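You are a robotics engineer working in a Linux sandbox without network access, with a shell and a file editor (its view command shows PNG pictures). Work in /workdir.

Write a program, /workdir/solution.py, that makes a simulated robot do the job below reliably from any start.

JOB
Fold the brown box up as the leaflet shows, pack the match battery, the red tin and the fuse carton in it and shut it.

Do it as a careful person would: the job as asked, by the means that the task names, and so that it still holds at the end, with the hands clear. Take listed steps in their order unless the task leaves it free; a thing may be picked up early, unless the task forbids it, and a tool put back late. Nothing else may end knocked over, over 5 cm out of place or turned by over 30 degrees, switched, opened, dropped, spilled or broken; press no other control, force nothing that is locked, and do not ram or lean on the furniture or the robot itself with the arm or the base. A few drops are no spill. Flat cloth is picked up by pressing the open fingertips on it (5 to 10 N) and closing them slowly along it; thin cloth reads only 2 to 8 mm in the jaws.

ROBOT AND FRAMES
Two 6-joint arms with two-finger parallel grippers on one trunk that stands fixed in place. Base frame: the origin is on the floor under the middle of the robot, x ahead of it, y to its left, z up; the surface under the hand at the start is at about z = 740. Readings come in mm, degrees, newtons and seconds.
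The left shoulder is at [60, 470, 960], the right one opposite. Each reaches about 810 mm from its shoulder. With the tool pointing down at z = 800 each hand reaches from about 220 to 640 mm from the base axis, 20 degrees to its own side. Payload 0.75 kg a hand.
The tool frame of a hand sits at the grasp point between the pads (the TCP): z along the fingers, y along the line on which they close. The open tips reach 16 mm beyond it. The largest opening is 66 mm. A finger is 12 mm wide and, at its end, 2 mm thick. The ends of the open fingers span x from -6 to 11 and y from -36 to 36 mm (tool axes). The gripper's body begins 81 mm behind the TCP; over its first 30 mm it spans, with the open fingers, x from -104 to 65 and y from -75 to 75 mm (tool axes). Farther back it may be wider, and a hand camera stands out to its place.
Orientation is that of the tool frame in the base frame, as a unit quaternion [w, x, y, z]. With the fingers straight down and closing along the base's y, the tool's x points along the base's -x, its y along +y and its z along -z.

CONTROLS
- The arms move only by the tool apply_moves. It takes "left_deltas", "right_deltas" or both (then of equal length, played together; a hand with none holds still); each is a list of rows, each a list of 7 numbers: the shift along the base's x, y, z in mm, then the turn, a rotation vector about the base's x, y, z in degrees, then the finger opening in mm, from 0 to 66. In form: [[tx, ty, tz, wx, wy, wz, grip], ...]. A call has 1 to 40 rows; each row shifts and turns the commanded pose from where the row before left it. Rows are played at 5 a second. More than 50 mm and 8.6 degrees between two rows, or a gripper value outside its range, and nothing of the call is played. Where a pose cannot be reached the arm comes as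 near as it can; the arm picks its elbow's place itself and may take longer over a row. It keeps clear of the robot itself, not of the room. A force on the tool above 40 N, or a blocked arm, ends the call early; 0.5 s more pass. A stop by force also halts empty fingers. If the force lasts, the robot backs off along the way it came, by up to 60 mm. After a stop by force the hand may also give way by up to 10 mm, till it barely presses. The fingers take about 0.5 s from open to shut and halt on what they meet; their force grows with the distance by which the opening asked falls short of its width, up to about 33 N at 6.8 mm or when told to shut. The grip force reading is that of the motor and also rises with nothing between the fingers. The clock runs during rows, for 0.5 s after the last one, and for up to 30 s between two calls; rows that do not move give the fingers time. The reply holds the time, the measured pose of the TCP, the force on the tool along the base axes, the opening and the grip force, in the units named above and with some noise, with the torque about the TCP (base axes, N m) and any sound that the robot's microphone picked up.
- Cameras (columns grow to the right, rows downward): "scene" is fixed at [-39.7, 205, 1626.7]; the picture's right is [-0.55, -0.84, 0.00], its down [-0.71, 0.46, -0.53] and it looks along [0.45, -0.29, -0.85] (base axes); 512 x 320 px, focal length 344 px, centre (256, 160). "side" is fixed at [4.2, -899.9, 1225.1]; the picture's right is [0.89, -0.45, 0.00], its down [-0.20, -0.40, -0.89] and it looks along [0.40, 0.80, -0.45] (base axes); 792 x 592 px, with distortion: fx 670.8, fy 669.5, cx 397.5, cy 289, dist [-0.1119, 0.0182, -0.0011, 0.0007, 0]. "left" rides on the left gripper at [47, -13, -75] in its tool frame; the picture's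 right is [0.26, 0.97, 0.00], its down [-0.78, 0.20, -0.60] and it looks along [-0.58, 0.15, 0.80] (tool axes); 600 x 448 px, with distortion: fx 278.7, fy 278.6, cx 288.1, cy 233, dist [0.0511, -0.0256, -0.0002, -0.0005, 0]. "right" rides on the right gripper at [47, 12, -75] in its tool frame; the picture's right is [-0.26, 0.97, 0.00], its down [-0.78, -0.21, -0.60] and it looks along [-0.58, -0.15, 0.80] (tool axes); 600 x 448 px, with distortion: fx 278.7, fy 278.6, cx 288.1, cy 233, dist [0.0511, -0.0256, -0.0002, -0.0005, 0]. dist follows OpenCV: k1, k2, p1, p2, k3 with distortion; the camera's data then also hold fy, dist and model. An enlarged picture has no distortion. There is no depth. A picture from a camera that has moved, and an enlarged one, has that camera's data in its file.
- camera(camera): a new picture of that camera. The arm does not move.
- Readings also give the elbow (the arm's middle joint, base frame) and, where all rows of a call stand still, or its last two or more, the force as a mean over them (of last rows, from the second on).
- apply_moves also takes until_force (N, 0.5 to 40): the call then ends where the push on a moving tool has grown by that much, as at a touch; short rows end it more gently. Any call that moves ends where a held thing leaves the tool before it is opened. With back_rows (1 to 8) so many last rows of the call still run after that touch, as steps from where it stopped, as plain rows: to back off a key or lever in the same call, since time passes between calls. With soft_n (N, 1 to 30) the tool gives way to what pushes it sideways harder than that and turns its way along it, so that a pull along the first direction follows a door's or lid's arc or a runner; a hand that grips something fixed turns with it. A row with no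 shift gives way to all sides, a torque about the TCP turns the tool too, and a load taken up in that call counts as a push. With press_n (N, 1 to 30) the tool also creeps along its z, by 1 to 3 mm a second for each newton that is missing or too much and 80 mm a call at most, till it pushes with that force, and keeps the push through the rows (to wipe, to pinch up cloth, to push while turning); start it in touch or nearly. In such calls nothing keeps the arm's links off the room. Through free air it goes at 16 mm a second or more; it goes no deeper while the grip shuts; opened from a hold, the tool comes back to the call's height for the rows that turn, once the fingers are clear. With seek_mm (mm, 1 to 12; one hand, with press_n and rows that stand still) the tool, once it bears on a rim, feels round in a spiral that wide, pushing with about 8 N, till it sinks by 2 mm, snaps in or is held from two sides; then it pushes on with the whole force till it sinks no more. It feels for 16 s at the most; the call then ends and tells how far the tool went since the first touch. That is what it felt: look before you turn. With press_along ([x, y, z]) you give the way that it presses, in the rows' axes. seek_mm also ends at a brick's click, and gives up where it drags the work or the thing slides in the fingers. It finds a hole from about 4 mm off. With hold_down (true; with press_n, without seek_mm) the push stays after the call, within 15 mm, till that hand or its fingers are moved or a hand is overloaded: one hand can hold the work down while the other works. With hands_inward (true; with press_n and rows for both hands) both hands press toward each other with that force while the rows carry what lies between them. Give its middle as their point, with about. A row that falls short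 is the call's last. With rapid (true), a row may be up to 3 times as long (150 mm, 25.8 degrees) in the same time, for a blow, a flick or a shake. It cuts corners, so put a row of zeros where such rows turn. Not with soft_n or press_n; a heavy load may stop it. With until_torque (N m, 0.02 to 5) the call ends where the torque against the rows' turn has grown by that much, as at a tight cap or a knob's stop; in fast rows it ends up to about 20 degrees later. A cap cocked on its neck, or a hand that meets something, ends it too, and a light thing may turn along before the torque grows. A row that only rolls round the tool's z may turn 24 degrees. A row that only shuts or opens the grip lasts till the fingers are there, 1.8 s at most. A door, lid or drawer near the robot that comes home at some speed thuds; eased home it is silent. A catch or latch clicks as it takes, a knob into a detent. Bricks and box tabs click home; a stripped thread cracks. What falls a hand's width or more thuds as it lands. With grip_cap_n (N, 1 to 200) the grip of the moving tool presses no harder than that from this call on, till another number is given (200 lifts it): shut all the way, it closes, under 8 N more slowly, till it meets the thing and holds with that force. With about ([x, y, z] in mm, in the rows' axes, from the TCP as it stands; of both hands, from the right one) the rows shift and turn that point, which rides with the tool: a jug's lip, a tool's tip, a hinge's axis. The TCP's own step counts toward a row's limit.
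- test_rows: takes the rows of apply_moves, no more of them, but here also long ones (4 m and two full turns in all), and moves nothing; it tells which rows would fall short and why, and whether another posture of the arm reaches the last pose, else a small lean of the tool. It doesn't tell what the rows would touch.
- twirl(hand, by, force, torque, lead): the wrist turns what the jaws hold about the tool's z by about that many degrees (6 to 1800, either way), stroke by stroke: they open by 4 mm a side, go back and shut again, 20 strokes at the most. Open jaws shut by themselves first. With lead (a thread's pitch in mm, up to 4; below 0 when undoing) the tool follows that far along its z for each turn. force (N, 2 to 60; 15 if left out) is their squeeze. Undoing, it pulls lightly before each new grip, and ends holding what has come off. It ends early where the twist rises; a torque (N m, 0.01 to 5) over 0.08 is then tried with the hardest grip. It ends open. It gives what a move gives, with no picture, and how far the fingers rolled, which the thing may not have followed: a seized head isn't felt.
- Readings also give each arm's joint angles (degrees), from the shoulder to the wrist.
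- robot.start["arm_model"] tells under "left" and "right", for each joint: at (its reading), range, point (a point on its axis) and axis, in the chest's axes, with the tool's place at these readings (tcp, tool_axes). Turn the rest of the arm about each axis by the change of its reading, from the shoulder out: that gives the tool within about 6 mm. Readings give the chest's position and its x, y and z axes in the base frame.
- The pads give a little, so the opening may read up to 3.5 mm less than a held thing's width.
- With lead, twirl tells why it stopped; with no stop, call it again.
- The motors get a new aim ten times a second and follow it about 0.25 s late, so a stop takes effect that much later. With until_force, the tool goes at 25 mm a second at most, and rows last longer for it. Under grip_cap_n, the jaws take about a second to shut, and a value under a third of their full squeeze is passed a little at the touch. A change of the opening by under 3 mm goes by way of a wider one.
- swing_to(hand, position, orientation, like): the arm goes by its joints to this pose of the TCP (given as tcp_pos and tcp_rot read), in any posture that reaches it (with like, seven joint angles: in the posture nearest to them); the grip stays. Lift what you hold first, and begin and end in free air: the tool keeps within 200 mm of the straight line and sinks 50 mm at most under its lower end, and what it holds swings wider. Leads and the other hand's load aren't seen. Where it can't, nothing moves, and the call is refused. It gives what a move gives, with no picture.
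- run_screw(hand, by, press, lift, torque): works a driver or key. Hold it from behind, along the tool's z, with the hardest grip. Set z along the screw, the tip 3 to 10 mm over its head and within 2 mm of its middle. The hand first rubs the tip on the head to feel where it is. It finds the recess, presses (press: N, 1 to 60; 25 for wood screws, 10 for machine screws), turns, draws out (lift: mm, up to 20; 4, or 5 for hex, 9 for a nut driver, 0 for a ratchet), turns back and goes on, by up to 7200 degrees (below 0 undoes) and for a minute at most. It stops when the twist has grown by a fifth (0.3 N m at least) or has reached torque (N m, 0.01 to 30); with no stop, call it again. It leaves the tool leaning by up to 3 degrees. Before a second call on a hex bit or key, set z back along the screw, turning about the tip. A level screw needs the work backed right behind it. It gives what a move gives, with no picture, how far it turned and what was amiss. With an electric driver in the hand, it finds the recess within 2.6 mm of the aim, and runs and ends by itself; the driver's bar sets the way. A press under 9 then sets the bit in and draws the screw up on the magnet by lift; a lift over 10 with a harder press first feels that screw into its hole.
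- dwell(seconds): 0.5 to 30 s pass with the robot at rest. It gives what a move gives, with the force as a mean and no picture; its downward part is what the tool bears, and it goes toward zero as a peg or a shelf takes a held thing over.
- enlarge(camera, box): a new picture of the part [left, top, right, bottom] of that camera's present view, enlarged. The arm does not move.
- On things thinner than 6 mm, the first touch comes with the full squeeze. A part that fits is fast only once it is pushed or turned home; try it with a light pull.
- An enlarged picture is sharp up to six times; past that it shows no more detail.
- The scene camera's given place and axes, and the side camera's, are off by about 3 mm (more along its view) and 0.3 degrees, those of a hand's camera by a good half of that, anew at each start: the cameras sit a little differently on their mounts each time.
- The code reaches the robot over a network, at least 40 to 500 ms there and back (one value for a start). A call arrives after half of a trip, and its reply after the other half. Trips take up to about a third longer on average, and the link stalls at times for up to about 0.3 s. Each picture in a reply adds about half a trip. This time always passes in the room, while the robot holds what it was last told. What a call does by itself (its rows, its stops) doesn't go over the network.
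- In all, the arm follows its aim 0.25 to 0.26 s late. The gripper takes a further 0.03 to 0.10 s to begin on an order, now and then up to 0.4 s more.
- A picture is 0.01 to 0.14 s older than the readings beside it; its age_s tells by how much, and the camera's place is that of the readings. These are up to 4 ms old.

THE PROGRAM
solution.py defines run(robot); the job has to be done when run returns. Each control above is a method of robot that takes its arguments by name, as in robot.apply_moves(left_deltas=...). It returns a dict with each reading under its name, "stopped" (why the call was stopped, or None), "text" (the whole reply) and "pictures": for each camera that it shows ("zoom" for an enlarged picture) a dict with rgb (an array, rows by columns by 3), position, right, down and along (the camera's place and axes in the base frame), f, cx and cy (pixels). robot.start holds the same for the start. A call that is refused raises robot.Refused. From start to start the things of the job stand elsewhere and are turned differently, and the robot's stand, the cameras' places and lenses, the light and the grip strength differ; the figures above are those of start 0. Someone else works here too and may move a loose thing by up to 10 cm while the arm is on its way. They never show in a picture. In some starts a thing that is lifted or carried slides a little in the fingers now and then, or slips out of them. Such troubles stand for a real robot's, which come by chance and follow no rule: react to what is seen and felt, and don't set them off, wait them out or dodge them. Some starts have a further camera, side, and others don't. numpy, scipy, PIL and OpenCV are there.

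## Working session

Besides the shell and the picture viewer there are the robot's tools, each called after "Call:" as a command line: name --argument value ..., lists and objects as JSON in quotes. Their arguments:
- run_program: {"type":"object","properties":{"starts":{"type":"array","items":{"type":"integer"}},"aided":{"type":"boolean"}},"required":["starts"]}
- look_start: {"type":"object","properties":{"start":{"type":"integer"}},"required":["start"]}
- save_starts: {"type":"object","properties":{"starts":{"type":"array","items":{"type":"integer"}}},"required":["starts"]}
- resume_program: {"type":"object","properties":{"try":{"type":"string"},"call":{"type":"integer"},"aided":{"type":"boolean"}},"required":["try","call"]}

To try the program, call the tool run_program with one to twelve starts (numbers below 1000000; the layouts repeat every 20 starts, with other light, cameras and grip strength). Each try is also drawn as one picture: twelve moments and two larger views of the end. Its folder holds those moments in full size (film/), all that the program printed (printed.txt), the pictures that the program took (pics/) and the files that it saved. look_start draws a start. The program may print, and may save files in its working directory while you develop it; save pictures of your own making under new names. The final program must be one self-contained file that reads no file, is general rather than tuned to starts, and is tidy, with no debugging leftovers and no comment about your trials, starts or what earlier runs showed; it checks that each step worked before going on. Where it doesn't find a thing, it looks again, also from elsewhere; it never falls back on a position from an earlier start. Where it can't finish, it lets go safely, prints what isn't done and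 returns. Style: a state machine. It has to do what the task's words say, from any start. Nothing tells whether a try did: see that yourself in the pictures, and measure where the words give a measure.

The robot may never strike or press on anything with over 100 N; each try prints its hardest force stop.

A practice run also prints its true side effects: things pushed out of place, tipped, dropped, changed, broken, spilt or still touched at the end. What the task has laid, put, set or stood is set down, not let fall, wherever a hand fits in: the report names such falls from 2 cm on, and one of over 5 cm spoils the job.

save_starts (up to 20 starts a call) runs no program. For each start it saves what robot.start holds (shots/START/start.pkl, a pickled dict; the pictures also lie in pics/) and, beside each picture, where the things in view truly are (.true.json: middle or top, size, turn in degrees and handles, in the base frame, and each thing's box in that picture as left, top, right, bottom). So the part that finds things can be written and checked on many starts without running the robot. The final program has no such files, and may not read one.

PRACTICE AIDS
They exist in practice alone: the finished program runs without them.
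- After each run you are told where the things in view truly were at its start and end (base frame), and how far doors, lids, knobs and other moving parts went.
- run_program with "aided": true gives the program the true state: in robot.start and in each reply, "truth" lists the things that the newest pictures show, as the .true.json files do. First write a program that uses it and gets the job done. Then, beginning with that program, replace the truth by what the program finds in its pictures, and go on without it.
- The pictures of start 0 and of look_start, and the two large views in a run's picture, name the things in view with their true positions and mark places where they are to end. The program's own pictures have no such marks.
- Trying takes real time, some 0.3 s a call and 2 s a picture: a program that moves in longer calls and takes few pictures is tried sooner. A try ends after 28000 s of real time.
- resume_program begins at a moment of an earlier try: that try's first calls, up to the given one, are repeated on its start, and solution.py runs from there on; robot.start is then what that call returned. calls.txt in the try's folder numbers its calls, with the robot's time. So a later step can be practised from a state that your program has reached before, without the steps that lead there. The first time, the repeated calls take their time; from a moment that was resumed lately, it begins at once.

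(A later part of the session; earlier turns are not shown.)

```bash
cd /workdir && cat src/d_sight.py && cat src/b_blank.py && cat my/it.py && cat src/z_dev.py
```

```text
# ---------------------------------------------------------------- pictures

def sample(image, pixels, outside=0.0):
    return ndimage.map_coordinates(image, [pixels[..., 1], pixels[..., 0]], order=1, cval=outside)


def filled(shape, polygons):
    mask = np.zeros(shape, np.uint8)
    for polygon in polygons:
        cv2.fillPoly(mask, [np.round(np.clip(polygon, -2e3, 3e3) * 16).astype(np.int32)], 1, shift=4)
    return mask


class View:
    """A picture, its pixels sorted by colour, and its camera."""

    def __init__(self, picture, hand=None):
        self.focal = vec(picture["f"], picture.get("fy", picture["f"]))
        self.middle = vec(picture["cx"], picture["cy"])
        self.distortion = vec(*picture.get("dist", [0] * 5))
        self.place = vec(*picture["position"])
        self.axes = np.column_stack([picture[key] for key in ("right", "down", "along")])
        self.hand = hand
        if hand:
            place, turn = hand.read_pose
            self.joints = hand.joints
            self.place, self.axes = (self.place - place) @ turn, turn.T @ self.axes
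        self.rgb = picture["rgb"]  #D
        r, g, b = np.moveaxis(cv2.GaussianBlur(picture["rgb"].astype(np.float32), (0, 0), .7), 2, 0)
        mat = (g - r > .025 * (g + r) + 3.5) & (g > 1.1 * b)
        warm = (r > .95 * g) & (b < .86 * r) & (r > 45) & (r - b > 22)
        hue = (g - b) / np.maximum(r - b, 1)
        red = warm & (hue < .3) & (r - b > 35)
        yellow = warm & (b < np.minimum(hue - .3, .54) * g)
        card = warm & ~red & ~yellow
        plain = ~(mat | red | yellow | card)
        patches, _ = ndimage.label(ndimage.binary_opening(plain, iterations=2))
        border = np.r_[patches[0], patches[-1], patches[:, 0], patches[:, -1]]
        reaches_out = ndimage.binary_dilation(np.isin(patches, border[border > 0]), iterations=2)
        self.warmth = r - g
        self.mat, self.red, self.yellow, self.card = np.float32([mat, red, yellow, card])
        self.plain = np.float32(plain * np.where(reaches_out, .2, 1))
        self.pale = np.float32(card & (b > .7 * r))
        hull = cv2.convexHull(np.argwhere(ndimage.binary_opening(mat, iterations=2))[:, ::-1].astype(np.int32))
        self.table = filled(mat.shape, [] if hull is None else [hull[:, 0]])

    def pose(self, errors=None):
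        if not self.hand:
            return self.place, self.axes
        errors = self.hand.errors if errors is None else errors
        place, turn = self.hand.actual(self.joints, errors)
        return place + turn @ (self.place + errors[MOUNT]), turn @ turn_by(errors[AIM]) @ self.axes

    def project(self, points, pose=None):
        """Pixels; points behind or far beside the camera come to lie well outside the picture."""
        place, axes = pose or self.pose()
        seen = (points - place) @ axes
        depth = np.maximum(seen[..., 2], np.linalg.norm(seen[..., :2], axis=-1) / 2.2 + 1e-6)
        x, y = seen[..., 0] / depth, seen[..., 1] / depth
        k1, k2, p1, p2, k3 = self.distortion
        r = np.minimum(x * x + y * y, 2)
        grow = 1 + r * (k1 + r * (k2 + r * k3))
        return self.middle + self.focal * np.stack([x * grow + 2 * p1 * x * y + p2 * (r + 2 * x * x),
                                                    y * grow + 2 * p2 * x * y + p1 * (r + 2 * y * y)], -1)

    def cover(self, thing):
        """The part of the picture that a thing fills."""
        pose, parts = self.pose(), np.arange(4)[:, None] / 4
        return filled(self.mat.shape, [
            self.project((a[:, None] + parts * (np.roll(a, -1, 0) - a)[:, None]).reshape(-1, 3), pose)
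            for a in thing.corners()])

    def from_above(self, images, centre, cell, half):
        """Images of this view laid onto the level of a centre, in a square around it."""
        steps = np.arange(-half, half + 1) * cell
        pixels = np.float32(self.project(centre + steps[:, None, None] * Y + steps[:, None] * X))
        return [cv2.remap(image, pixels, None, cv2.INTER_LINEAR) for image in images]

    def shadow(self, thing, centre, cell, half):
        """The part of such a square that a thing hides."""
        eye = self.pose()[0]
        cast = [eye + (a - eye) * (centre[2] - eye[2]) / np.minimum(a[:, 2:] - eye[2], -20)
                for a in thing.corners()]
        return filled((2 * half + 1,) * 2, [(a - centre)[:, :2] / cell + half for a in cast])

    def edges(self, pixels, normals, reach):
        """Where the card ends and the mat begins, along each normal; NaN where that is not seen."""
        steps = np.arange(-reach - 4, reach + 4.1, .5)
        line = pixels[:, None] + steps[:, None] * normals[:, None]
        warmth, card, mat = (sample(image, line) for image in (self.warmth, self.card, self.mat))
        k = np.arange(8, len(steps) - 9)
        outside = warmth[:, k + 7]
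        half = (outside + np.maximum(warmth[:, k - 6], 0)) / 2
        before, after = warmth[:, k] - half, warmth[:, k + 1] - half
        crossing = (before > 0) & (after <= 0) & (card[:, k - 7] > .5) & (mat[:, k + 7] > .5)
        offsets = np.where(crossing, steps[k] + .5 * before / np.maximum(before - after, 1e-6), np.inf)
        nearest = offsets[np.arange(len(pixels)), abs(offsets).argmin(1)]
        return np.where(np.isfinite(nearest), nearest, np.nan)


def search(thing, views, radius, turns, cell):
    """The place within a radius, and the turn, at which a thing's shape best fits the views.

    The score is 1 where all of the thing and of the ground around it is seen in every view.
    """
    points = np.concatenate(thing.corners())
    centre = vec(*thing.centre[:2], points[:, 2].mean() if isinstance(thing, Item) else TABLE)
    extent = np.linalg.norm(points - centre, axis=1).max()
    rim, half, reach = max(2, int(extent / 12 / cell)), int((1.2 * extent + 25) / cell), int(radius / cell)
    maps = [view.from_above(thing.shades(view), centre, cell, half + reach) for view in views]
    best = -np.inf, thing
    for turn in turns:
        turned, scores = thing.moved(thing.centre, thing.yaw + turn), 0
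        for view, images in zip(views, maps):
            inside = view.shadow(turned, centre, cell, half)
            beside = cv2.dilate(inside, np.ones((3, 3)), iterations=rim) - inside
            for image, mask in zip(images, (inside, beside)):
                scores += cv2.matchTemplate(image, np.float32(mask / max(1, mask.sum())), cv2.TM_CCORR)
        row, column = np.unravel_index(scores.argmax(), scores.shape)
        score = scores[row, column] / (2 * len(views))
        if score > best[0]:
            best = score, turned.moved(thing.centre + cell * vec(column - reach, row - reach, 0), turned.yaw)
    return best


def rim_points():
    """Points along the edges of all panels: the panel's number, the point and the outward normal."""
    numbers, points, normals = [], [], []
    for number, panel in enumerate(PANELS.values()):
        corners = np.array(panel.outline, float)
        for a, b in zip(corners, np.roll(corners, -1, 0)):
            count = int(norm(b - a) / 6)
            along = unit(b - a)
            normal = vec(along[1], -along[0]) * np.sign(cv2.contourArea(np.float32(corners), True))
            for part in (np.arange(count) + .5) / max(count, 1):
                numbers.append(number)
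                points.append([*(a + (b - a) * part), CARD / 2])
                normals.append([*normal, 0])
    return np.array(numbers), np.array(points), np.array(normals)


RIM_PANEL, RIM, RIM_NORMAL = rim_points()


def placed(box, panels, points):
    turns, shifts = (np.array(part)[panels] for part in zip(*box.frames().values()))
    return np.einsum("nij,nj->ni", turns, points) + shifts


class Outline:
    """Points of the box's outline against the mat, paired with where a view shows them."""

    def __init__(self, view, box, reach):
        pose = view.pose()
        points = placed(box, RIM_PANEL, RIM)
        face, outward = (placed(box, RIM_PANEL, RIM + way) - points for way in (Z, RIM_NORMAL))
        tangent = np.cross(face, outward)
        across = np.cross(points - pose[0], tangent)
        across /= np.linalg.norm(across, axis=1, keepdims=True)
        across *= np.sign((across * outward).sum(1, keepdims=True))
        edge = np.sign((across * face).sum(1, keepdims=True)) * CARD / 2
        points += edge * face
        pixels = view.project(points, pose)
        along = view.project(points + tangent, pose) - pixels
        normals = along[:, ::-1] * [1, -1] / (np.linalg.norm(along, axis=1, keepdims=True) + 1e-9)
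        normals *= np.sign((normals * (view.project(points + across, pose) - pixels)).sum(1, keepdims=True))
        covered = view.cover(box)
        free = np.flatnonzero(np.all([sample(covered, pixels + step * normals, 1) == 0
                                      for step in (2, 4, 6, min(reach, 16))], 0))
        pixels, normals = pixels[free], normals[free]
        offsets = view.edges(pixels, normals, reach)
        found = np.isfinite(offsets)
        line = pixels + np.linspace(-reach, reach, 7)[:, None, None] * normals
        belied = np.all(sample(view.mat, line) > .5, 0) | np.all(sample(view.card, line) > .5, 0)
        self.belied = int((belied & ~found).sum())
        self.view, self.panels, self.normals = view, RIM_PANEL[free[found]], normals[found]
        self.points = (RIM + edge * Z)[free[found]]
        self.pixels = pixels[found] + offsets[found, None] * self.normals
        self.scale = ((points[free[found]] - pose[0]) @ pose[1][:, 2]) / view.focal[0]

    def misses(self, box, errors):
        """By how many mm the picture's edge lies outside each point."""
        pixels = self.view.project(placed(box, self.panels, self.points), self.view.pose(errors))
        return (((self.pixels - pixels) * self.normals).sum(1) - errors[BLOOM]) * self.scale


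class Sight:
    """Finds things with the hands' cameras, and learns the hands' errors from the box's outline."""

    NOISE = 2.5                           # mm, of one point of the outline; they err together

    def __init__(self, link):
        self.link, self.hands = link, [link.left, link.right]
        self.mount = {hand: View(link.robot.start["pictures"][hand.name], hand) for hand in self.hands}
        self.forget()

    def forget(self):
        self.doubt = np.diag(np.tile(ERROR_SPREAD, 2) ** 2)
        for hand in self.hands:
            hand.errors = np.zeros(len(ERROR_SPREAD))

    def picture(self, hand):
        return View(self.link.robot.camera(camera=hand.name)["pictures"][hand.name], hand)

    def fixed_views(self):
        return [View(self.link.robot.camera(camera=name)["pictures"][name])
                for name in self.link.robot.start["pictures"] if name not in ("left", "right")]

    def view_from(self, hand, eye, target, across, haste=.7):
        """A picture from as near the eye as the hand gets, the target just over the fingers in it.

        To spare the wrist a degree of turning, the camera may stay off by `haste` mm.
        """
        mount, gaze, wrist = self.mount[hand], unit(vec(0, -.3, 1)), haste * hand.joints[5]
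        eye = vec(np.clip(eye[0], 235, 460), hand.sign * min(hand.sign * eye[1], 40), eye[2])
        home = unit((hand.shoulder - eye) * [1, 1, 0])
        shifts = [back * home - down * Z for back in range(-90, 520, 30) for down in (0, 40, 80)]
        best = np.inf, None, None
        for shift in sorted(shifts, key=norm):
            if norm(shift) < best[0] and eye[2] + shift[2] > TABLE + 190:
                along = unit(target - eye - shift)
                for flip in (1, -1):
                    right = flip * unit(across - (across @ along) * along)
                    turn = (np.column_stack([right, np.cross(along, right), along])
                            @ np.array([X, np.cross(gaze, X), gaze]) @ mount.axes.T)
                    if hand.reaches(eye + shift, turn, 8, mount.place):
                        cost = norm(shift) + haste * abs(hand.solve(eye + shift, turn, mount.place)[5] - wrist)
                        if cost < best[0]:
                            best = cost, eye + shift + turn @ (TIP - mount.place), turn
        if best[1] is not None:
            hand.travel(*best[1:], OPEN)
        return self.picture(hand)

    def adjust(self, box, views, spread, reaches):
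        """Fit the box's place, the angles in `spread` and the hands' errors to the outline."""
        names, size = list(spread), len(ERROR_SPREAD)
        count = 3 + len(names)
        prior = np.r_[box.centre[:2], box.yaw, [box.angle[name] for name in names],
                      self.hands[0].errors, self.hands[1].errors]
        weight = np.diag(np.r_[vec(30, 30, 8, *spread.values()) ** -2, np.zeros(2 * size)])
        weight[count:, count:] = np.linalg.inv(self.doubt)

        def shaped(x):
            return box.moved(x[:2], x[2]).bent(**dict(zip(names, x[3:count])))

        def linearised(outline, x):
            first = count + size * self.hands.index(outline.view.hand)
            misses, slopes = outline.misses(shaped(x), x[first:first + size]), np.zeros((len(x), len(outline.scale)))
            for i in [*range(count), *range(first, first + size)]:
                y = x + .01 * np.eye(len(x))[i]
                slopes[i] = (outline.misses(shaped(y), y[first:first + size]) - misses) / .01
            return misses, slopes.T

        x = prior
        for reach in reaches:
            misses, slopes = map(np.concatenate, zip(*[linearised(Outline(view, shaped(x), reach), x)
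                                                       for view in views]))
            change = np.zeros(len(x))
            for _ in range(8):
                trust = self.NOISE ** -2 / (1 + ((misses + slopes @ change) / max(1, reach / 4)) ** 2)
                information = slopes.T @ (trust[:, None] * slopes) + weight
                change = -np.linalg.solve(information, slopes.T @ (trust * misses) + weight @ (x - prior))
            x = x + change
            self.hands[0].errors, self.hands[1].errors = x[count:].reshape(2, size)
        return shaped(x), np.linalg.inv(information)[count:, count:]

    @staticmethod
    def agreement(box, views, reach=6, within=2.5):
        """How many points of the outline the views bear out, and how many they belie."""
        outlines = [Outline(view, box, reach) for view in views]
        misses = np.concatenate([o.misses(box, o.view.hand.errors) for o in outlines])
        near = int((abs(misses) < within).sum())
        say("   agree", near, len(misses) - near, sum(o.belied for o in outlines), "mm %.1f" % np.median(np.r_[abs(misses), 0]))  #D
        return near, len(misses) - near + sum(o.belied for o in outlines)

    def fit(self, box, views, loose=(), reaches=(12, 8, 5, 5)):
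        """The box as the views show it, or None; the loose panels may stand at any angle."""
        before, expected = [hand.errors for hand in self.hands], box.angle
        spread = {name: 12 if name in loose else 4 for name in PANELS if name in loose or box.angle[name]}
        for _ in range(2 if loose else 1):
            for name in loose:
                box = self.swung(box, views, name, expected[name])
            self.hands[0].errors, self.hands[1].errors = before
            box, doubt = self.adjust(box, views, spread, reaches)
        seen, belied = self.agreement(box, views)
        if seen > max(30, 2.5 * belied):
            self.doubt = doubt + np.diag(np.tile(ERROR_SPREAD / 50, 2) ** 2)
            return box
        self.hands[0].errors, self.hands[1].errors = before
        return None

    @staticmethod
    def covered(box, views):
        """How much more card than mat the box covers; beside the table the floor may look like card."""
        return sum(float((view.cover(box) * view.table * (view.card - view.mat)).sum()) for view in views)

    def swung(self, box, views, name, expected):
        """The box with one panel at the angle at which it covers the card best."""
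        return max([box.bent(**{name: angle}) for angle in (expected, *range(0, 115, 6))],
                   key=lambda bent: self.covered(bent, views) - 3 * abs(bent.angle[name] - expected))

    def opened(self, box, views):
        """The box with its back wall and lid at the angles at which they cover the card best."""
        return max([box.bent(back=back, lid=lid) for back in range(0, 91, 10) for lid in range(0, 91, 10)
                    if abs(back - lid) <= 40],
                   key=lambda bent: self.covered(bent, views) + 10 * (bent.angle["back"] + bent.angle["lid"]))

    def confirm(self, hand, thing):
        """Make sure, just before touching a thing, that it still lies where it was seen."""
        view = self.picture(hand)
        if isinstance(thing, Box):
            seen, belied = self.agreement(thing, [view], 16, 7)
            stayed = belied <= max(12, seen)
        else:
            score, found = search(thing, [view], 24, (0,), 2)
            say("   glance %.2f" % score, found.centre - thing.centre)  #D
            stayed = score > .25 and norm(found.centre - thing.centre) < 10
        if not stayed:
            raise Trouble("a thing is no longer where it was seen")

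# ---------------------------------------------------------------- the blank
# Box frame: u across the box, v toward its front wall, w up from the table.

CARD = 3.0


def mirrored(outline):
    return [(-u, v) for u, v in outline[::-1]]


def symmetric(half):
    return half + mirrored(half)


@dataclass
class Panel:
    parent: str
    pivot: tuple      # a point of its crease on the flat blank
    outward: tuple    # the way that it extends from the crease
    outline: list

    @property
    def length(self):
        """From the pivot straight out to the edge."""
        points = np.array(self.outline) - self.pivot
        out, aside = points @ self.outward, points @ (-self.outward[1], self.outward[0])
        return max(np.interp(0, *zip(*sorted([(aside[i - 1], out[i - 1]), (aside[i], out[i])])))
                   for i in range(len(out)) if aside[i - 1] * aside[i] < 0)


SIDE = [(101.5, -83), (152, -83), (152, 83), (101.5, 83)]
FRONT_EAR = [(104.5, 83), (150, 83), (150, 124), (140.3, 143.5), (104.5, 143.5)]
BACK_EAR = [(104.5, -83), (104.5, -141), (140.3, -141), (150, -121.5), (150, -83)]
WING = [(97, -295), (139.3, -277.5), (139.3, -190.5), (131, -174), (124, -162), (114, -151),
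        (104, -144.5), (97, -143.5)]
PANELS = {
    "base": Panel(None, (0, 0), (0, 1), symmetric([(101.5, -86.5), (101.5, 86.5)])),
    "far side": Panel("base", (101.5, 0), (1, 0), SIDE),
    "near side": Panel("base", (-101.5, 0), (-1, 0), mirrored(SIDE)),
    "far front ear": Panel("far side", (127, 83), (0, 1), FRONT_EAR),
    "near front ear": Panel("near side", (-127, 83), (0, 1), mirrored(FRONT_EAR)),
    "far back ear": Panel("far side", (127, -83), (0, -1), BACK_EAR),
    "near back ear": Panel("near side", (-127, -83), (0, -1), mirrored(BACK_EAR)),
    "front": Panel("base", (0, 86.5), (0, 1), symmetric([(102.5, 86.5), (102.5, 137.5)])),
    "top": Panel("front", (0, 137.5), (0, 1), symmetric([(98.5, 137.5), (98.5, 144.4)])),
    "inner": Panel("top", (0, 144.4), (0, 1), symmetric(
        [(98.5, 144.4), (95.7, 194), (73.5, 194), (71.5, 197.3), (41, 197.3), (39, 194)])),
    "back": Panel("base", (0, -86.5), (0, -1), symmetric([(101.5, -137.6), (101.5, -86.5)])),
    "lid": Panel("back", (0, -137.6), (0, -1), symmetric([(97, -301), (97, -137.6)])),
    "far wing": Panel("lid", (97, -232), (1, 0), WING),
    "near wing": Panel("lid", (-97, -232), (-1, 0), mirrored(WING)),
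    "flap": Panel("lid", (0, -301), (0, -1), symmetric([(80, -344), (91.5, -301)])),
}


@dataclass
class Box:
    centre: np.ndarray    # the middle of the base's underside
    yaw: float
    angle: dict = field(default_factory=lambda: dict.fromkeys(PANELS, 0.0))

    def way(self, u, v, w=0):
        return about_z(self.yaw) @ vec(u, v, w)

    def at(self, u, v, w=0):
        return self.centre + self.way(u, v, w)

    def local(self, point):
        return (point - self.centre) @ about_z(self.yaw)

    def moved(self, centre, yaw):
        return Box(vec(*centre[:2], self.centre[2]), yaw, dict(self.angle))

    def frames(self):
        """For each panel the turn and shift that take the flat blank's points to their places."""
        frames = {"base": (about_z(self.yaw), self.centre)}
        for name, panel in PANELS.items():
            if panel.parent:
                turn, shift = frames[panel.parent]
                pivot = vec(*panel.pivot, CARD / 2)
                fold = turn_by(self.angle[name] * vec(panel.outward[1], -panel.outward[0], 0))
                frames[name] = turn @ fold, shift + turn @ (pivot - fold @ pivot)
        return frames

    def on(self, name, u, v, w=CARD / 2):
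        turn, shift = self.frames()[name]
        return shift + turn @ vec(u, v, w)

    def corners(self):
        """The corners of every panel."""
        return [shift + np.array([(u, v, CARD / 2) for u, v in PANELS[name].outline]) @ turn.T
                for name, (turn, shift) in self.frames().items()]

    @property
    def raised(self):
        """The lid's angle with the table: 180 when it is shut."""
        return self.angle["back"] + self.angle["lid"]

    def bent(self, **angles):
        return Box(self.centre, self.yaw, {**self.angle, **angles})

    @staticmethod
    def shades(view):
        """How much each pixel speaks for lying on the box, and for lying beside it."""
        return view.card - view.mat, view.mat - view.card


# ---------------------------------------------------------------- the things to pack

@dataclass
class Item:
    name: str
    size: tuple               # length, width and height
    colour: str
    berth: tuple              # its place in the box
    centre: np.ndarray = None  # the middle of its underside
    yaw: float = 0.0           # the way that its length lies

    @property
    def round(self):
        return self.size[0] == self.size[1]

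    def moved(self, centre, yaw):
        return replace(self, centre=vec(*centre[:2], self.centre[2]), yaw=yaw)

    @property
    def footprint(self):
        ring = ([level(angle) for angle in range(0, 360, 20)] if self.round
                else [X + Y, Y - X, -X - Y, X - Y])
        return self.centre + (np.array(ring) * self.size / 2) @ about_z(self.yaw).T

    def corners(self):
        """The corners of every face."""
        low = self.footprint
        high = low + self.size[2] * Z
        return [high] + [np.array([low[i - 1], low[i], high[i], high[i - 1]]) for i in range(len(low))]

    def shades(self, view):
        """How much each pixel speaks for lying on the item, and for lying beside it."""
        own = getattr(view, self.colour)
        labelled = own if self.colour == "plain" else 1.45 * own + .2 * view.plain
        ground = view.mat + view.card
        return labelled + .65 * view.pale - ground - (view.red + view.yellow) * (1 - own), ground - own
import pickle,sys,glob,cv2,numpy as np
ims=[]
for f in sorted(glob.glob(f'/workdir/runs/{sys.argv[1]}*/item*.pkl'))[:12]:
    d=pickle.load(open(f,'rb')); im=cv2.imdecode(d['views'][0]['rgb'],1)[...,::-1].copy(); cv2.putText(im,f[-10:-4]+d['item']['name'],(4,20),0,.7,(255,0,255),2); ims.append(im)
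while len(ims)%3: ims.append(ims[0]*0)
cv2.imwrite('/workdir/my/a.png',np.vstack([np.hstack(ims[i:i+3]) for i in range(0,len(ims),3)]))

import pickle, os, json, sys
np.set_printoptions(precision=1, suppress=True, linewidth=220)
TRUE={'left side':'far side','right side':'near side','left front ear':'far front ear','right front ear':'near front ear','left back ear':'far back ear','right back ear':'near back ear','front wall':'front','wall top':'top','inner wall':'inner','back wall':'back','lid':'lid','left lid wing':'far wing','right lid wing':'near wing','lid flap':'flap'}
OUT=open('dbg.txt','w'); TRACE=open('trace.pkl','wb'); DEV={'n':0,'ang':{},'job':None,'k':0,'last':{}}
def say(*a): print(*a,file=OUT,flush=True)
class Spy:
    def __init__(s,robot): s.r=robot; s.start=robot.start; s.Refused=robot.Refused; s.take(robot.start)
    def take(s,r):
        if 'clock' in r: DEV['clock']=r['clock']
        for t in r.get('truth',[]):
            if t['name'][10:] in TRUE: DEV['ang'][TRUE[t['name'][10:]]]=t['now']
            else: DEV[t['name']]=t
    def __getattr__(s,k):
        def f(**kw):
            r=getattr(s.r,k)(**kw); DEV['n']+=1; s.take(r)
            j=DEV['job']; TRACE.write(pickle.dumps((DEV['n'],k,kw,{a:b for a,b in r.items() if a not in('pictures','truth','text')},j and [(h.command,h.aim,h.lead,h.strain) for h in (j.left,j.right)]))); TRACE.flush()
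            extra=[l for l in r['text'].split('\n') if not l.startswith(('left_','right_','chest','clock','left joints','right joints','stops so far','force stops'))]
            if extra and k=='apply_moves': say('   >>',DEV['n'],' | '.join(extra)[:240])
            return r
        return f
def short(n): return ''.join(w[0] for w in n.split()) if ' ' in n else n
def state(every=False):
    if 'brown box' not in DEV: return ''
    t=DEV['brown box']; a=DEV['ang']; ch={k:v for k,v in a.items() if abs(v-(0 if every else DEV['last'].get(k,0)))>1.5}; DEV['last'].update(ch)
    return ' '.join(f'{short(k)}:{v:.0f}' for k,v in ch.items())+f" | {t['centre'][0]:.0f} {t['centre'][1]:.0f} {t['yaw']%360-180:.0f}"+(f" tilt {t['tilt']}" if t['tilt'] else '')
def note(tag,hand,tool=TIP):
    b=DEV['job'].box; say(DEV['n'],DEV.get('clock'),hand.name[0].upper(),tag,b.local(hand.at(tool)),'F',(hand.force@about_z(b.yaw)).round(),'g',hand.gap,hand.squeeze,state(),*(['load',hand.load()] if LOAD else []))
def crease_note(s,tag):
    h=s.hand; g=h.gap; M=np.array([s.out,s.axis,Z]); z=h.pose[1][:,2]; H=s.line
    say(DEV['n'],DEV.get('clock'),' ',tag,'in',(M@(h.at(s.inner(g))-H))[::2],'out',(M@(h.at(s.outer(g))-H))[::2],'phi %.0f'%atan2(z@s.out,-z[2]),'F',(M@h.force).round(),'g',g,h.squeeze,state())
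Crease.note=crease_note
def slim(v): return dict(rgb=cv2.imencode('.png',v.rgb)[1],hand=v.hand and v.hand.name,**{k:getattr(v,k,None) for k in('focal','middle','distortion','place','axes','joints')})
def keep(job,views,box,guess=None):
    DEV['k']+=1; g=guess or job.box
    pickle.dump(dict(views=[slim(v) for v in views],box=box and vars(box),guess=vars(g),loose=job.loose,errors=[h.errors for h in job.sight.hands],doubt=job.sight.doubt,truth=(DEV.get('brown box'),dict(DEV['ang']))),open(f"look{DEV['k']:02d}.pkl",'wb'))
    say(DEV['n'],DEV.get('clock'),f"LOOK {DEV['k']}",'FAILED' if not box else ' '.join(f'{short(k)}:{v:.0f}' for k,v in box.angle.items() if v)+f' | {box.centre[0]:.1f} {box.centre[1]:.1f} {box.yaw:.1f}','  TRUE',state(True))
    if guess: say('  L',job.left.errors,'\n  R',job.right.errors)
def item_note(job,it,score,view):
    t=DEV.get(it.name); DEV['k']+=1; pickle.dump(dict(views=[slim(view)],item=vars(it),errors=[h.errors for h in job.sight.hands]),open(f"item{DEV['k']:02d}.pkl",'wb'))
    say(DEV['n'],'SPOT',DEV['k'],it.name,'%.2f'%score,it.centre,'%.0f'%wrap(it.yaw,180),*(['TRUE',t['centre'],wrap(t['yaw']+90*('batt' in it.name),180),t.get('tilt')] if t else []))
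def checkpoint(job,state):
    say('=====',DEV['n'],DEV.get('clock'),state.name)
    pickle.dump(dict(state=state.name,box=vars(job.box),seen=[h.name for h in job.seen_by],loose=job.loose,items=[vars(i) for i in job.items],errors=[h.errors for h in job.sight.hands],doubt=job.sight.doubt,clear=job.link.clear_height,mount=[(job.sight.mount[h].place,job.sight.mount[h].axes) for h in job.sight.hands],cams=list(job.link.robot.start['pictures'])),open(f"cp{DEV['n']+BASE:04d}.pkl",'wb'))
    DEV.setdefault('tries',Counter())[state.name]+=1
    return state.name==STOP or (CAP and DEV['tries'][state.name]>{'MAKE_ROOM':10,'PACK':9}.get(state.name,CAP))
BASE=0; LOAD=False; CAP=4; STOP=None; RESUME=None
def run(robot):
    global BASE
    spy=Spy(robot); state=State.FIND
    if RESUME:
        BASE=RESUME[1]; C=pickle.load(open(f'/workdir/runs/{RESUME[0]}/cp{BASE:04d}.pkl','rb')); S=pickle.load(open(f"/workdir/runs/{RESUME[0]}/start.pkl",'rb'))
        r=spy.dwell(seconds=.5) if 'left_tcp_pos' not in robot.start else robot.start
        spy.start={**S,**{k:v for k,v in r.items() if k!='pictures'}}
    pickle.dump({k:v for k,v in spy.start.items()},open('start.pkl','wb'))
    job=DEV['job']=Job(spy)
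    if RESUME:
        state=State[C['state']]; job.box=Box(**C['box']); job.seen_by=[getattr(job,n) for n in C['seen']]; job.loose=C['loose']
        for i,d in zip(job.items,C['items']): i.centre,i.yaw=d['centre'],d['yaw']
        job.left.errors,job.right.errors=C['errors']; job.sight.doubt=C['doubt']; job.link.clear_height=C['clear']
        for h,m in zip(job.sight.hands,C['mount']): job.sight.mount[h].place,job.sight.mount[h].axes=m
    job.run(state)
```

```bash
cd /workdir && cat src/a_geom.py src/c_arm.py
```

```text
"""Fold the brown box, pack the battery, the tin and the carton in it, and shut it.

Lengths are in mm, angles in degrees and forces in N, in the base frame unless told otherwise.
"""
import re
from collections import Counter
from contextlib import suppress
from dataclasses import dataclass, field, replace
from enum import Enum

import cv2
import numpy as np
from scipy import ndimage
from scipy.spatial.transform import Rotation

X, Y, Z = np.eye(3)
TABLE = 740.0


class Trouble(Exception):
    """A step that cannot be finished."""


# ---------------------------------------------------------------- geometry

def vec(*values):
    return np.array(values, float)


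def norm(v):
    return float(np.linalg.norm(v))


def unit(v):
    return np.asarray(v, float) / norm(v)


def cos(angle):
    return np.cos(np.radians(angle))


def sin(angle):
    return np.sin(np.radians(angle))


def atan2(y, x):
    return np.degrees(np.arctan2(y, x))


def wrap(angle, period=360):
    return (angle + period / 2) % period - period / 2


def turn_by(rotation_vector):
    return cv2.Rodrigues(np.radians(np.asarray(rotation_vector, float)))[0]


def turn_vector(matrix):
    return Rotation.from_matrix(matrix).as_rotvec(degrees=True)


def about_z(angle):
    c, s = cos(angle), sin(angle)
    return np.array([[c, -s, 0], [s, c, 0], [0, 0, 1]])


def about_y(angle):
    c, s = cos(angle), sin(angle)
    return np.array([[c, 0, s], [0, 1, 0], [-s, 0, c]])


def level(azimuth):
    return vec(cos(azimuth), sin(azimuth), 0)


def upright(x_axis):
    """The tool pointing straight down, with its x along x_axis."""
    x = unit(np.asarray(x_axis, float) * [1, 1, 0])
    return np.column_stack([x, np.cross(-Z, x), -Z])


def leaning(turn, toward, angle):
    """The tool at `turn`, tipped so that its fingers point by `angle` toward a level direction."""
    return turn_by(angle * np.cross(unit(toward), Z)) @ turn


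# ---------------------------------------------------------------- arms

JOINTS = [0, 1, 3, 4, 5, 6]                               # the readings that belong to real joints
JOINT_RANGE = vec([-175, 175], [-104, 69], [22, 178], [-175, 175], [-105, 124], [-172, 172])
JOINT_SLACK = vec(.15, .65, .42, .2, .3, .22)             # how far friction lets a joint trail
JOINT_STIFFNESS = vec(90, 330, 300, 35, 150, 10)          # N m per radian
UPPER_ARM, FOREARM, WRIST = vec(59.55, 0, 300), 300.0, 200.0
TIP = vec(2.5, 0, 16)                                     # between the fingertips, in tool axes
OPEN = 66.0
FULL_GRIP = 200

# A hand's errors: of its joint readings, of its shoulder's place, of its camera's place and aim,
# and the pixels by which its pictures make the card look wider.
OFFSETS, STAND, MOUNT, AIM, BLOOM = slice(0, 6), slice(6, 9), slice(9, 12), slice(12, 15), 15
ERROR_SPREAD = vec(1.2, .7, .7, 3, 3, 3, 6, 6, 2, 1.2, 1.2, 2, .25, .25, .1, 1)


@dataclass
class Goal:
    """The tool's point `tool` at `point`; what is left out stays as it is.

    The tool then pushes with `force` at its point `bearing` and twists with `torque` (N m).
    """
    point: np.ndarray = None
    turn: np.ndarray = None
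    grip: float = None
    force: np.ndarray = (0, 0, 0)
    torque: np.ndarray = (0, 0, 0)
    tool: np.ndarray = tuple(TIP)
    bearing: np.ndarray = None
    rows: int = 1


class Arm:
    """Kinematics and elasticity of one arm."""

    def __init__(self, name, model, chest):
        self.name = name
        self.sign = 1 if name == "right" else -1
        self.shoulder = chest + vec(*model["point"][0][:2], 0)

    def chain(self, q):
        """The tool's place and turn, and a point and the axis of each joint."""
        s = self.sign
        waist = about_z(s * q[0])
        elbow = self.shoulder + waist @ about_y(q[1]) @ UPPER_ARM
        forearm = waist @ about_y(q[1] + q[2])
        wrist = elbow + FOREARM * forearm[:, 2]
        rolled = forearm @ about_z(s * q[3])
        turn = rolled @ about_y(q[4]) @ about_z(s * q[5])
        points = np.array([self.shoulder, self.shoulder, elbow, wrist, wrist, wrist])
        axes = np.array([s * Z, waist[:, 1], waist[:, 1], s * forearm[:, 2], rolled[:, 1],
                         s * turn[:, 2]])
        return wrist + WRIST * turn[:, 2], turn, points, axes

    def forward(self, q):
        return self.chain(q)[:2]

    def inverse(self, place, turn):
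        """The joint angles for a pose of the TCP, or None where it is too far."""
        d = place - WRIST * turn[:, 2] - self.shoulder
        upper, crook = norm(UPPER_ARM), atan2(UPPER_ARM[0], UPPER_ARM[2])
        c = (d @ d - upper ** 2 - FOREARM ** 2) / (2 * upper * FOREARM)
        if abs(c) > 1:
            return None
        bend, waist = np.degrees(np.arccos(c)), atan2(d[1], d[0])
        lift = (atan2(norm(d[:2]), d[2]) - crook
                - atan2(FOREARM * sin(bend), upper + FOREARM * cos(bend)))
        m = (about_z(waist) @ about_y(lift + bend + crook)).T @ turn
        return vec(self.sign * waist, lift, bend + crook, self.sign * atan2(m[1, 2], m[0, 2]),
                   atan2(norm(m[:2, 2]), m[2, 2]), self.sign * atan2(m[2, 1], -m[2, 0]))

    def give(self, q, point, force, torque):
        """By how much the joints' aims must lead to push and twist like this at a point."""
        _, _, points, axes = self.chain(q)
        moments = np.cross((point - points) / 1000, force) + torque
        return np.degrees((axes * moments).sum(1) / JOINT_STIFFNESS)


class Hand(Arm):
    """Moves one arm, allowing for its joints' offsets, softness and friction."""

    def __init__(self, link, name):
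        start = link.robot.start
        super().__init__(name, start["arm_model"][name], vec(*start["chest position"]).round(-1))
        self.link = link
        self.errors = np.zeros(len(ERROR_SPREAD))
        self.grip = min(OPEN, self.gap)
        self.run = np.zeros(6)            # each joint's last travel in one direction
        self.aim = self.strain = self.lead = self.command = None
        self.reckon(self.load())

    def reading(self, what):
        return self.link.reply[f"{self.name}_{what}"]

    @property
    def gap(self):
        return self.reading("finger_gap")

    @property
    def squeeze(self):
        return self.reading("gripper_force")

    @property
    def pinches(self):
        """Whether there is card between the shut fingers."""
        return .8 < self.gap < 12

    @property
    def force(self):
        return vec(*self.reading("force"))

    @property
    def read_pose(self):
        w, x, y, z = self.reading("tcp_rot")
        return vec(*self.reading("tcp_pos")), Rotation.from_quat([x, y, z, w]).as_matrix()

    @property
    def joints(self):
        read = vec(*self.reading("joint angles"))[JOINTS]
        finer = self.inverse(*self.read_pose)
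        return finer if finer is not None and abs(finer - read).max() < 1.5 else read

    def actual(self, joints, errors=None):
        """Where the tool truly is at these joint readings."""
        errors = self.errors if errors is None else errors
        place, turn = self.forward(joints + errors[OFFSETS])
        return place + errors[STAND], turn

    def solve(self, point, turn, tool=TIP):
        """The joint readings at which the tool's point truly lies there, or None."""
        q = self.inverse(point - turn @ tool - self.errors[STAND], turn)
        return None if q is None else q - self.errors[OFFSETS]

    @property
    def pose(self):
        return self.actual(self.joints)

    def at(self, tool=TIP):
        place, turn = self.pose
        return place + turn @ tool

    def load(self):
        """How far the joints' aims lead them, going by the force reading."""
        q = self.joints
        return self.give(q, self.forward(q)[0], -self.force, -vec(*self.reading("torque")))

    def reckon(self, lead, strain=0):
        """Take the arm to be where it reads, its aim leading by friction and strain."""
        self.aim, self.lead, self.strain = self.joints, lead + np.zeros(6), strain + np.zeros(6)
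        self.command = self.aim + self.lead + self.strain

    @staticmethod
    def leeway(q):
        """How far the joints are from the ends of their ranges, and the elbow from straight."""
        return -np.inf if q is None else min(*(q - JOINT_RANGE[:, 0]), *(JOINT_RANGE[:, 1] - q))

    def reaches(self, point, turn, margin=3, tool=TIP):
        return self.leeway(self.solve(point, turn, tool)) > margin

    def leaned_to_reach(self, points, turn, tool=TIP):
        """The turn, tipped away from the shoulder by as much as it takes to reach all points."""
        away = (np.mean(points, 0) - self.shoulder) * [1, 1, 0]
        for angle in range(0, 55, 3):
            tipped = self.easiest(points[0], leaning(turn, away, angle))
            if all(self.reaches(point, tipped, 6, tool) for point in points):
                return tipped
        raise Trouble(f"the {self.name} hand cannot reach {np.round(points[0])}")

    def steps(self, goal, step, swing):
        """Joint readings on the way to a goal: a straight way, where the joints' ranges allow it."""
        q0 = self.aim
        place, turn0 = self.actual(q0)
        point0 = place + turn0 @ goal.tool
        point1 = point0 if goal.point is None else goal.point
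        turn1 = turn0 if goal.turn is None else goal.turn
        q1 = self.solve(point1, turn1, goal.tool)
        if q1 is None:
            raise Trouble(f"the {self.name} hand cannot reach {np.round(point1)}")
        change = turn_vector(turn1 @ turn0.T)
        wide = min(abs(q1[5] - q0[5]), abs(q1[5] - q0[5] + q1[3] - q0[3])) > 100
        angle = max(norm(change), abs(q1[5] - q0[5]) if wide else 0)
        count = int(max(goal.rows, np.ceil(norm(point1 - point0) / step), np.ceil(angle / swing)))
        parts = np.arange(1, count + 1) / count
        by_joints = q0 + (q1 - q0) * parts[:, None]
        straight = [self.solve(point0 + (point1 - point0) * part,
                               self.actual(q)[1] if wide else turn_by(change * part) @ turn0, goal.tool)
                    for part, q in zip(parts, by_joints)]
        margin = min(2, self.leeway(q0), self.leeway(q1)) - 1
        return zip(parts, straight if all(self.leeway(q) > margin for q in straight) else by_joints)

    def rows(self, goals, step, swing, friction, pace):
        """The rows for some goals, and for each row the goal that it serves."""
        rows, owners = [], []
        place, turn = self.forward(self.command)
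        self.run = np.zeros(6)
        for number, goal in enumerate(goals):
            self.grip = self.grip if goal.grip is None else float(np.clip(goal.grip, 0, OPEN))
            bearing = goal.tool if goal.bearing is None else goal.bearing
            strain0, lead0 = self.strain, self.lead
            for part, aim in self.steps(goal, step, swing):
                q = aim + self.errors[OFFSETS]
                tcp, axes = self.forward(q)
                wanted = self.give(q, tcp + axes @ bearing, vec(*goal.force), vec(*goal.torque))
                strain = strain0 + (wanted - strain0) * part
                change = aim + strain - self.aim - self.strain
                self.run = np.where(self.run * change < 0, change, self.run + change)
                if friction:
                    self.lead = np.clip(self.lead + 8 * change,
                                        np.minimum(-JOINT_SLACK, .7 * self.lead),
                                        np.maximum(JOINT_SLACK, .7 * self.lead))
                else:
                    self.lead = lead0 * (1 - part)
                self.aim, self.strain, self.command = aim, strain, aim + strain + self.lead
                next_place, next_turn = self.forward(self.command)
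                shift, change = next_place - place, turn_vector(next_turn @ turn.T)
                count = int(max(1, np.ceil(norm(shift) / 49 / pace), np.ceil(norm(change) / 8.5 / pace)))
                rows += [[*(shift / count).tolist(), *(change / count).tolist(), self.grip]] * count
                owners += [number] * count
                place, turn = next_place, next_turn
        return rows, owners

    def push(self, *goals, step=30, swing=6, friction=False, persist=False, **options):
        """Go on from the last goal, in touch with something. Tells whether all rows ran.

        With `persist`, a panel that slides out of the fingers does not end the move.
        """
        for _ in range(16):
            rows, owners = self.rows(goals, step, swing, friction, 2 if options.get("rapid") else 1)
            played = self.link.play(self, rows, **options)
            if played == len(rows):
                return True
            self.reckon(self.load())
            if not (persist and self.link.lost_hold):
                break
            goals = goals[owners[played]:]
        return False

    def bear(self, *goals, **options):
        """Like push, but from where the tool is and with the force that it feels now."""
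        self.reckon(0, self.load())
        return self.push(*goals, **options)

    def move(self, *goals, **options):
        """Move through free air."""
        done = self.push(*goals, friction=True, **options)
        if done:
            trailing = np.clip(self.command - self.joints, -JOINT_SLACK, JOINT_SLACK)
            self.reckon(np.where(abs(self.run) > 3 * JOINT_SLACK, JOINT_SLACK * np.sign(self.run),
                                 trailing))
        return done

    def settle(self, point, turn, tool=TIP, within=1.5):
        """Move through free air, and correct until the tool is there."""
        for _ in range(4):
            self.move(Goal(point, turn, tool=tool))
            if norm(self.at(tool) - point) < within:
                break

    def easiest(self, point, turn):
        """Of a turn and the same one with the fingers swapped, that with the wrist less wound up."""
        def winding(choice):
            q = self.solve(point, choice)
            return np.inf if q is None else abs(q[5])
        return min(turn, turn @ about_z(180), key=winding)

    def over(self, height):
        """The goal of rising to a height, and of drawing in as far as it takes to reach that."""
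        place, turn = self.actual(self.aim)
        point, home = vec(*(place + turn @ TIP)[:2], height), unit((self.shoulder - place) * [1, 1, 0])
        back = next((back for back in range(0, 100, 5) if self.reaches(point + back * home, turn, 0)), 0)
        return Goal(point + back * home)

    def rise(self, height):
        if self.at()[2] < height:
            self.reckon(self.load())
            self.move(self.over(height))

    def travel(self, point, turn, grip=None, tool=TIP):
        """Go up, across and down to a point."""
        clear = self.link.clear_height
        goals = [self.over(clear)] if self.at()[2] < clear - 15 else []
        goals += [Goal(vec(*point[:2], max(clear, point[2])), turn, grip, tool=tool), Goal(point, tool=tool)]
        self.move(*goals, step=45, swing=11, rapid=True, grip_cap_n=FULL_GRIP)

    def let_go(self, grip=None, rise=3):
        """Stop pressing, and open the fingers."""
        self.bear(Goal(self.at() + rise * Z, rows=2), Goal(grip=grip, rows=2), grip_cap_n=FULL_GRIP)

    def stay(self, seconds):
        self.link.reply = self.link.robot.dwell(seconds=seconds)


class Link:
    """The robot and its newest readings."""

    def __init__(self, robot):
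        self.robot = robot
        self.reply = robot.start
        self.clear_height = TABLE + 85        # fingertips pass over the box at this height
        self.clicks = 0
        self.left, self.right = Hand(self, "left"), Hand(self, "right")

    @property
    def lost_hold(self):
        return "left the tool" in self.reply["text"]

    def play(self, hand, rows, **options):
        """Tells how many rows were done."""
        for first in range(0, len(rows), 40):
            self.reply = self.robot.apply_moves(
                **{f"{hand.name}_deltas": rows[first:first + 40]}, **options)
            self.clicks += "".join(re.findall(r"heard:.*", self.reply["text"])).count("click")
            if self.reply["stopped"] or "out of reach" in self.reply["text"]:
                row = re.search(r"row (\d+)", self.reply["text"])
                return min(len(rows), first + int(row[1])) - 1 if row else first
        return len(rows)
```

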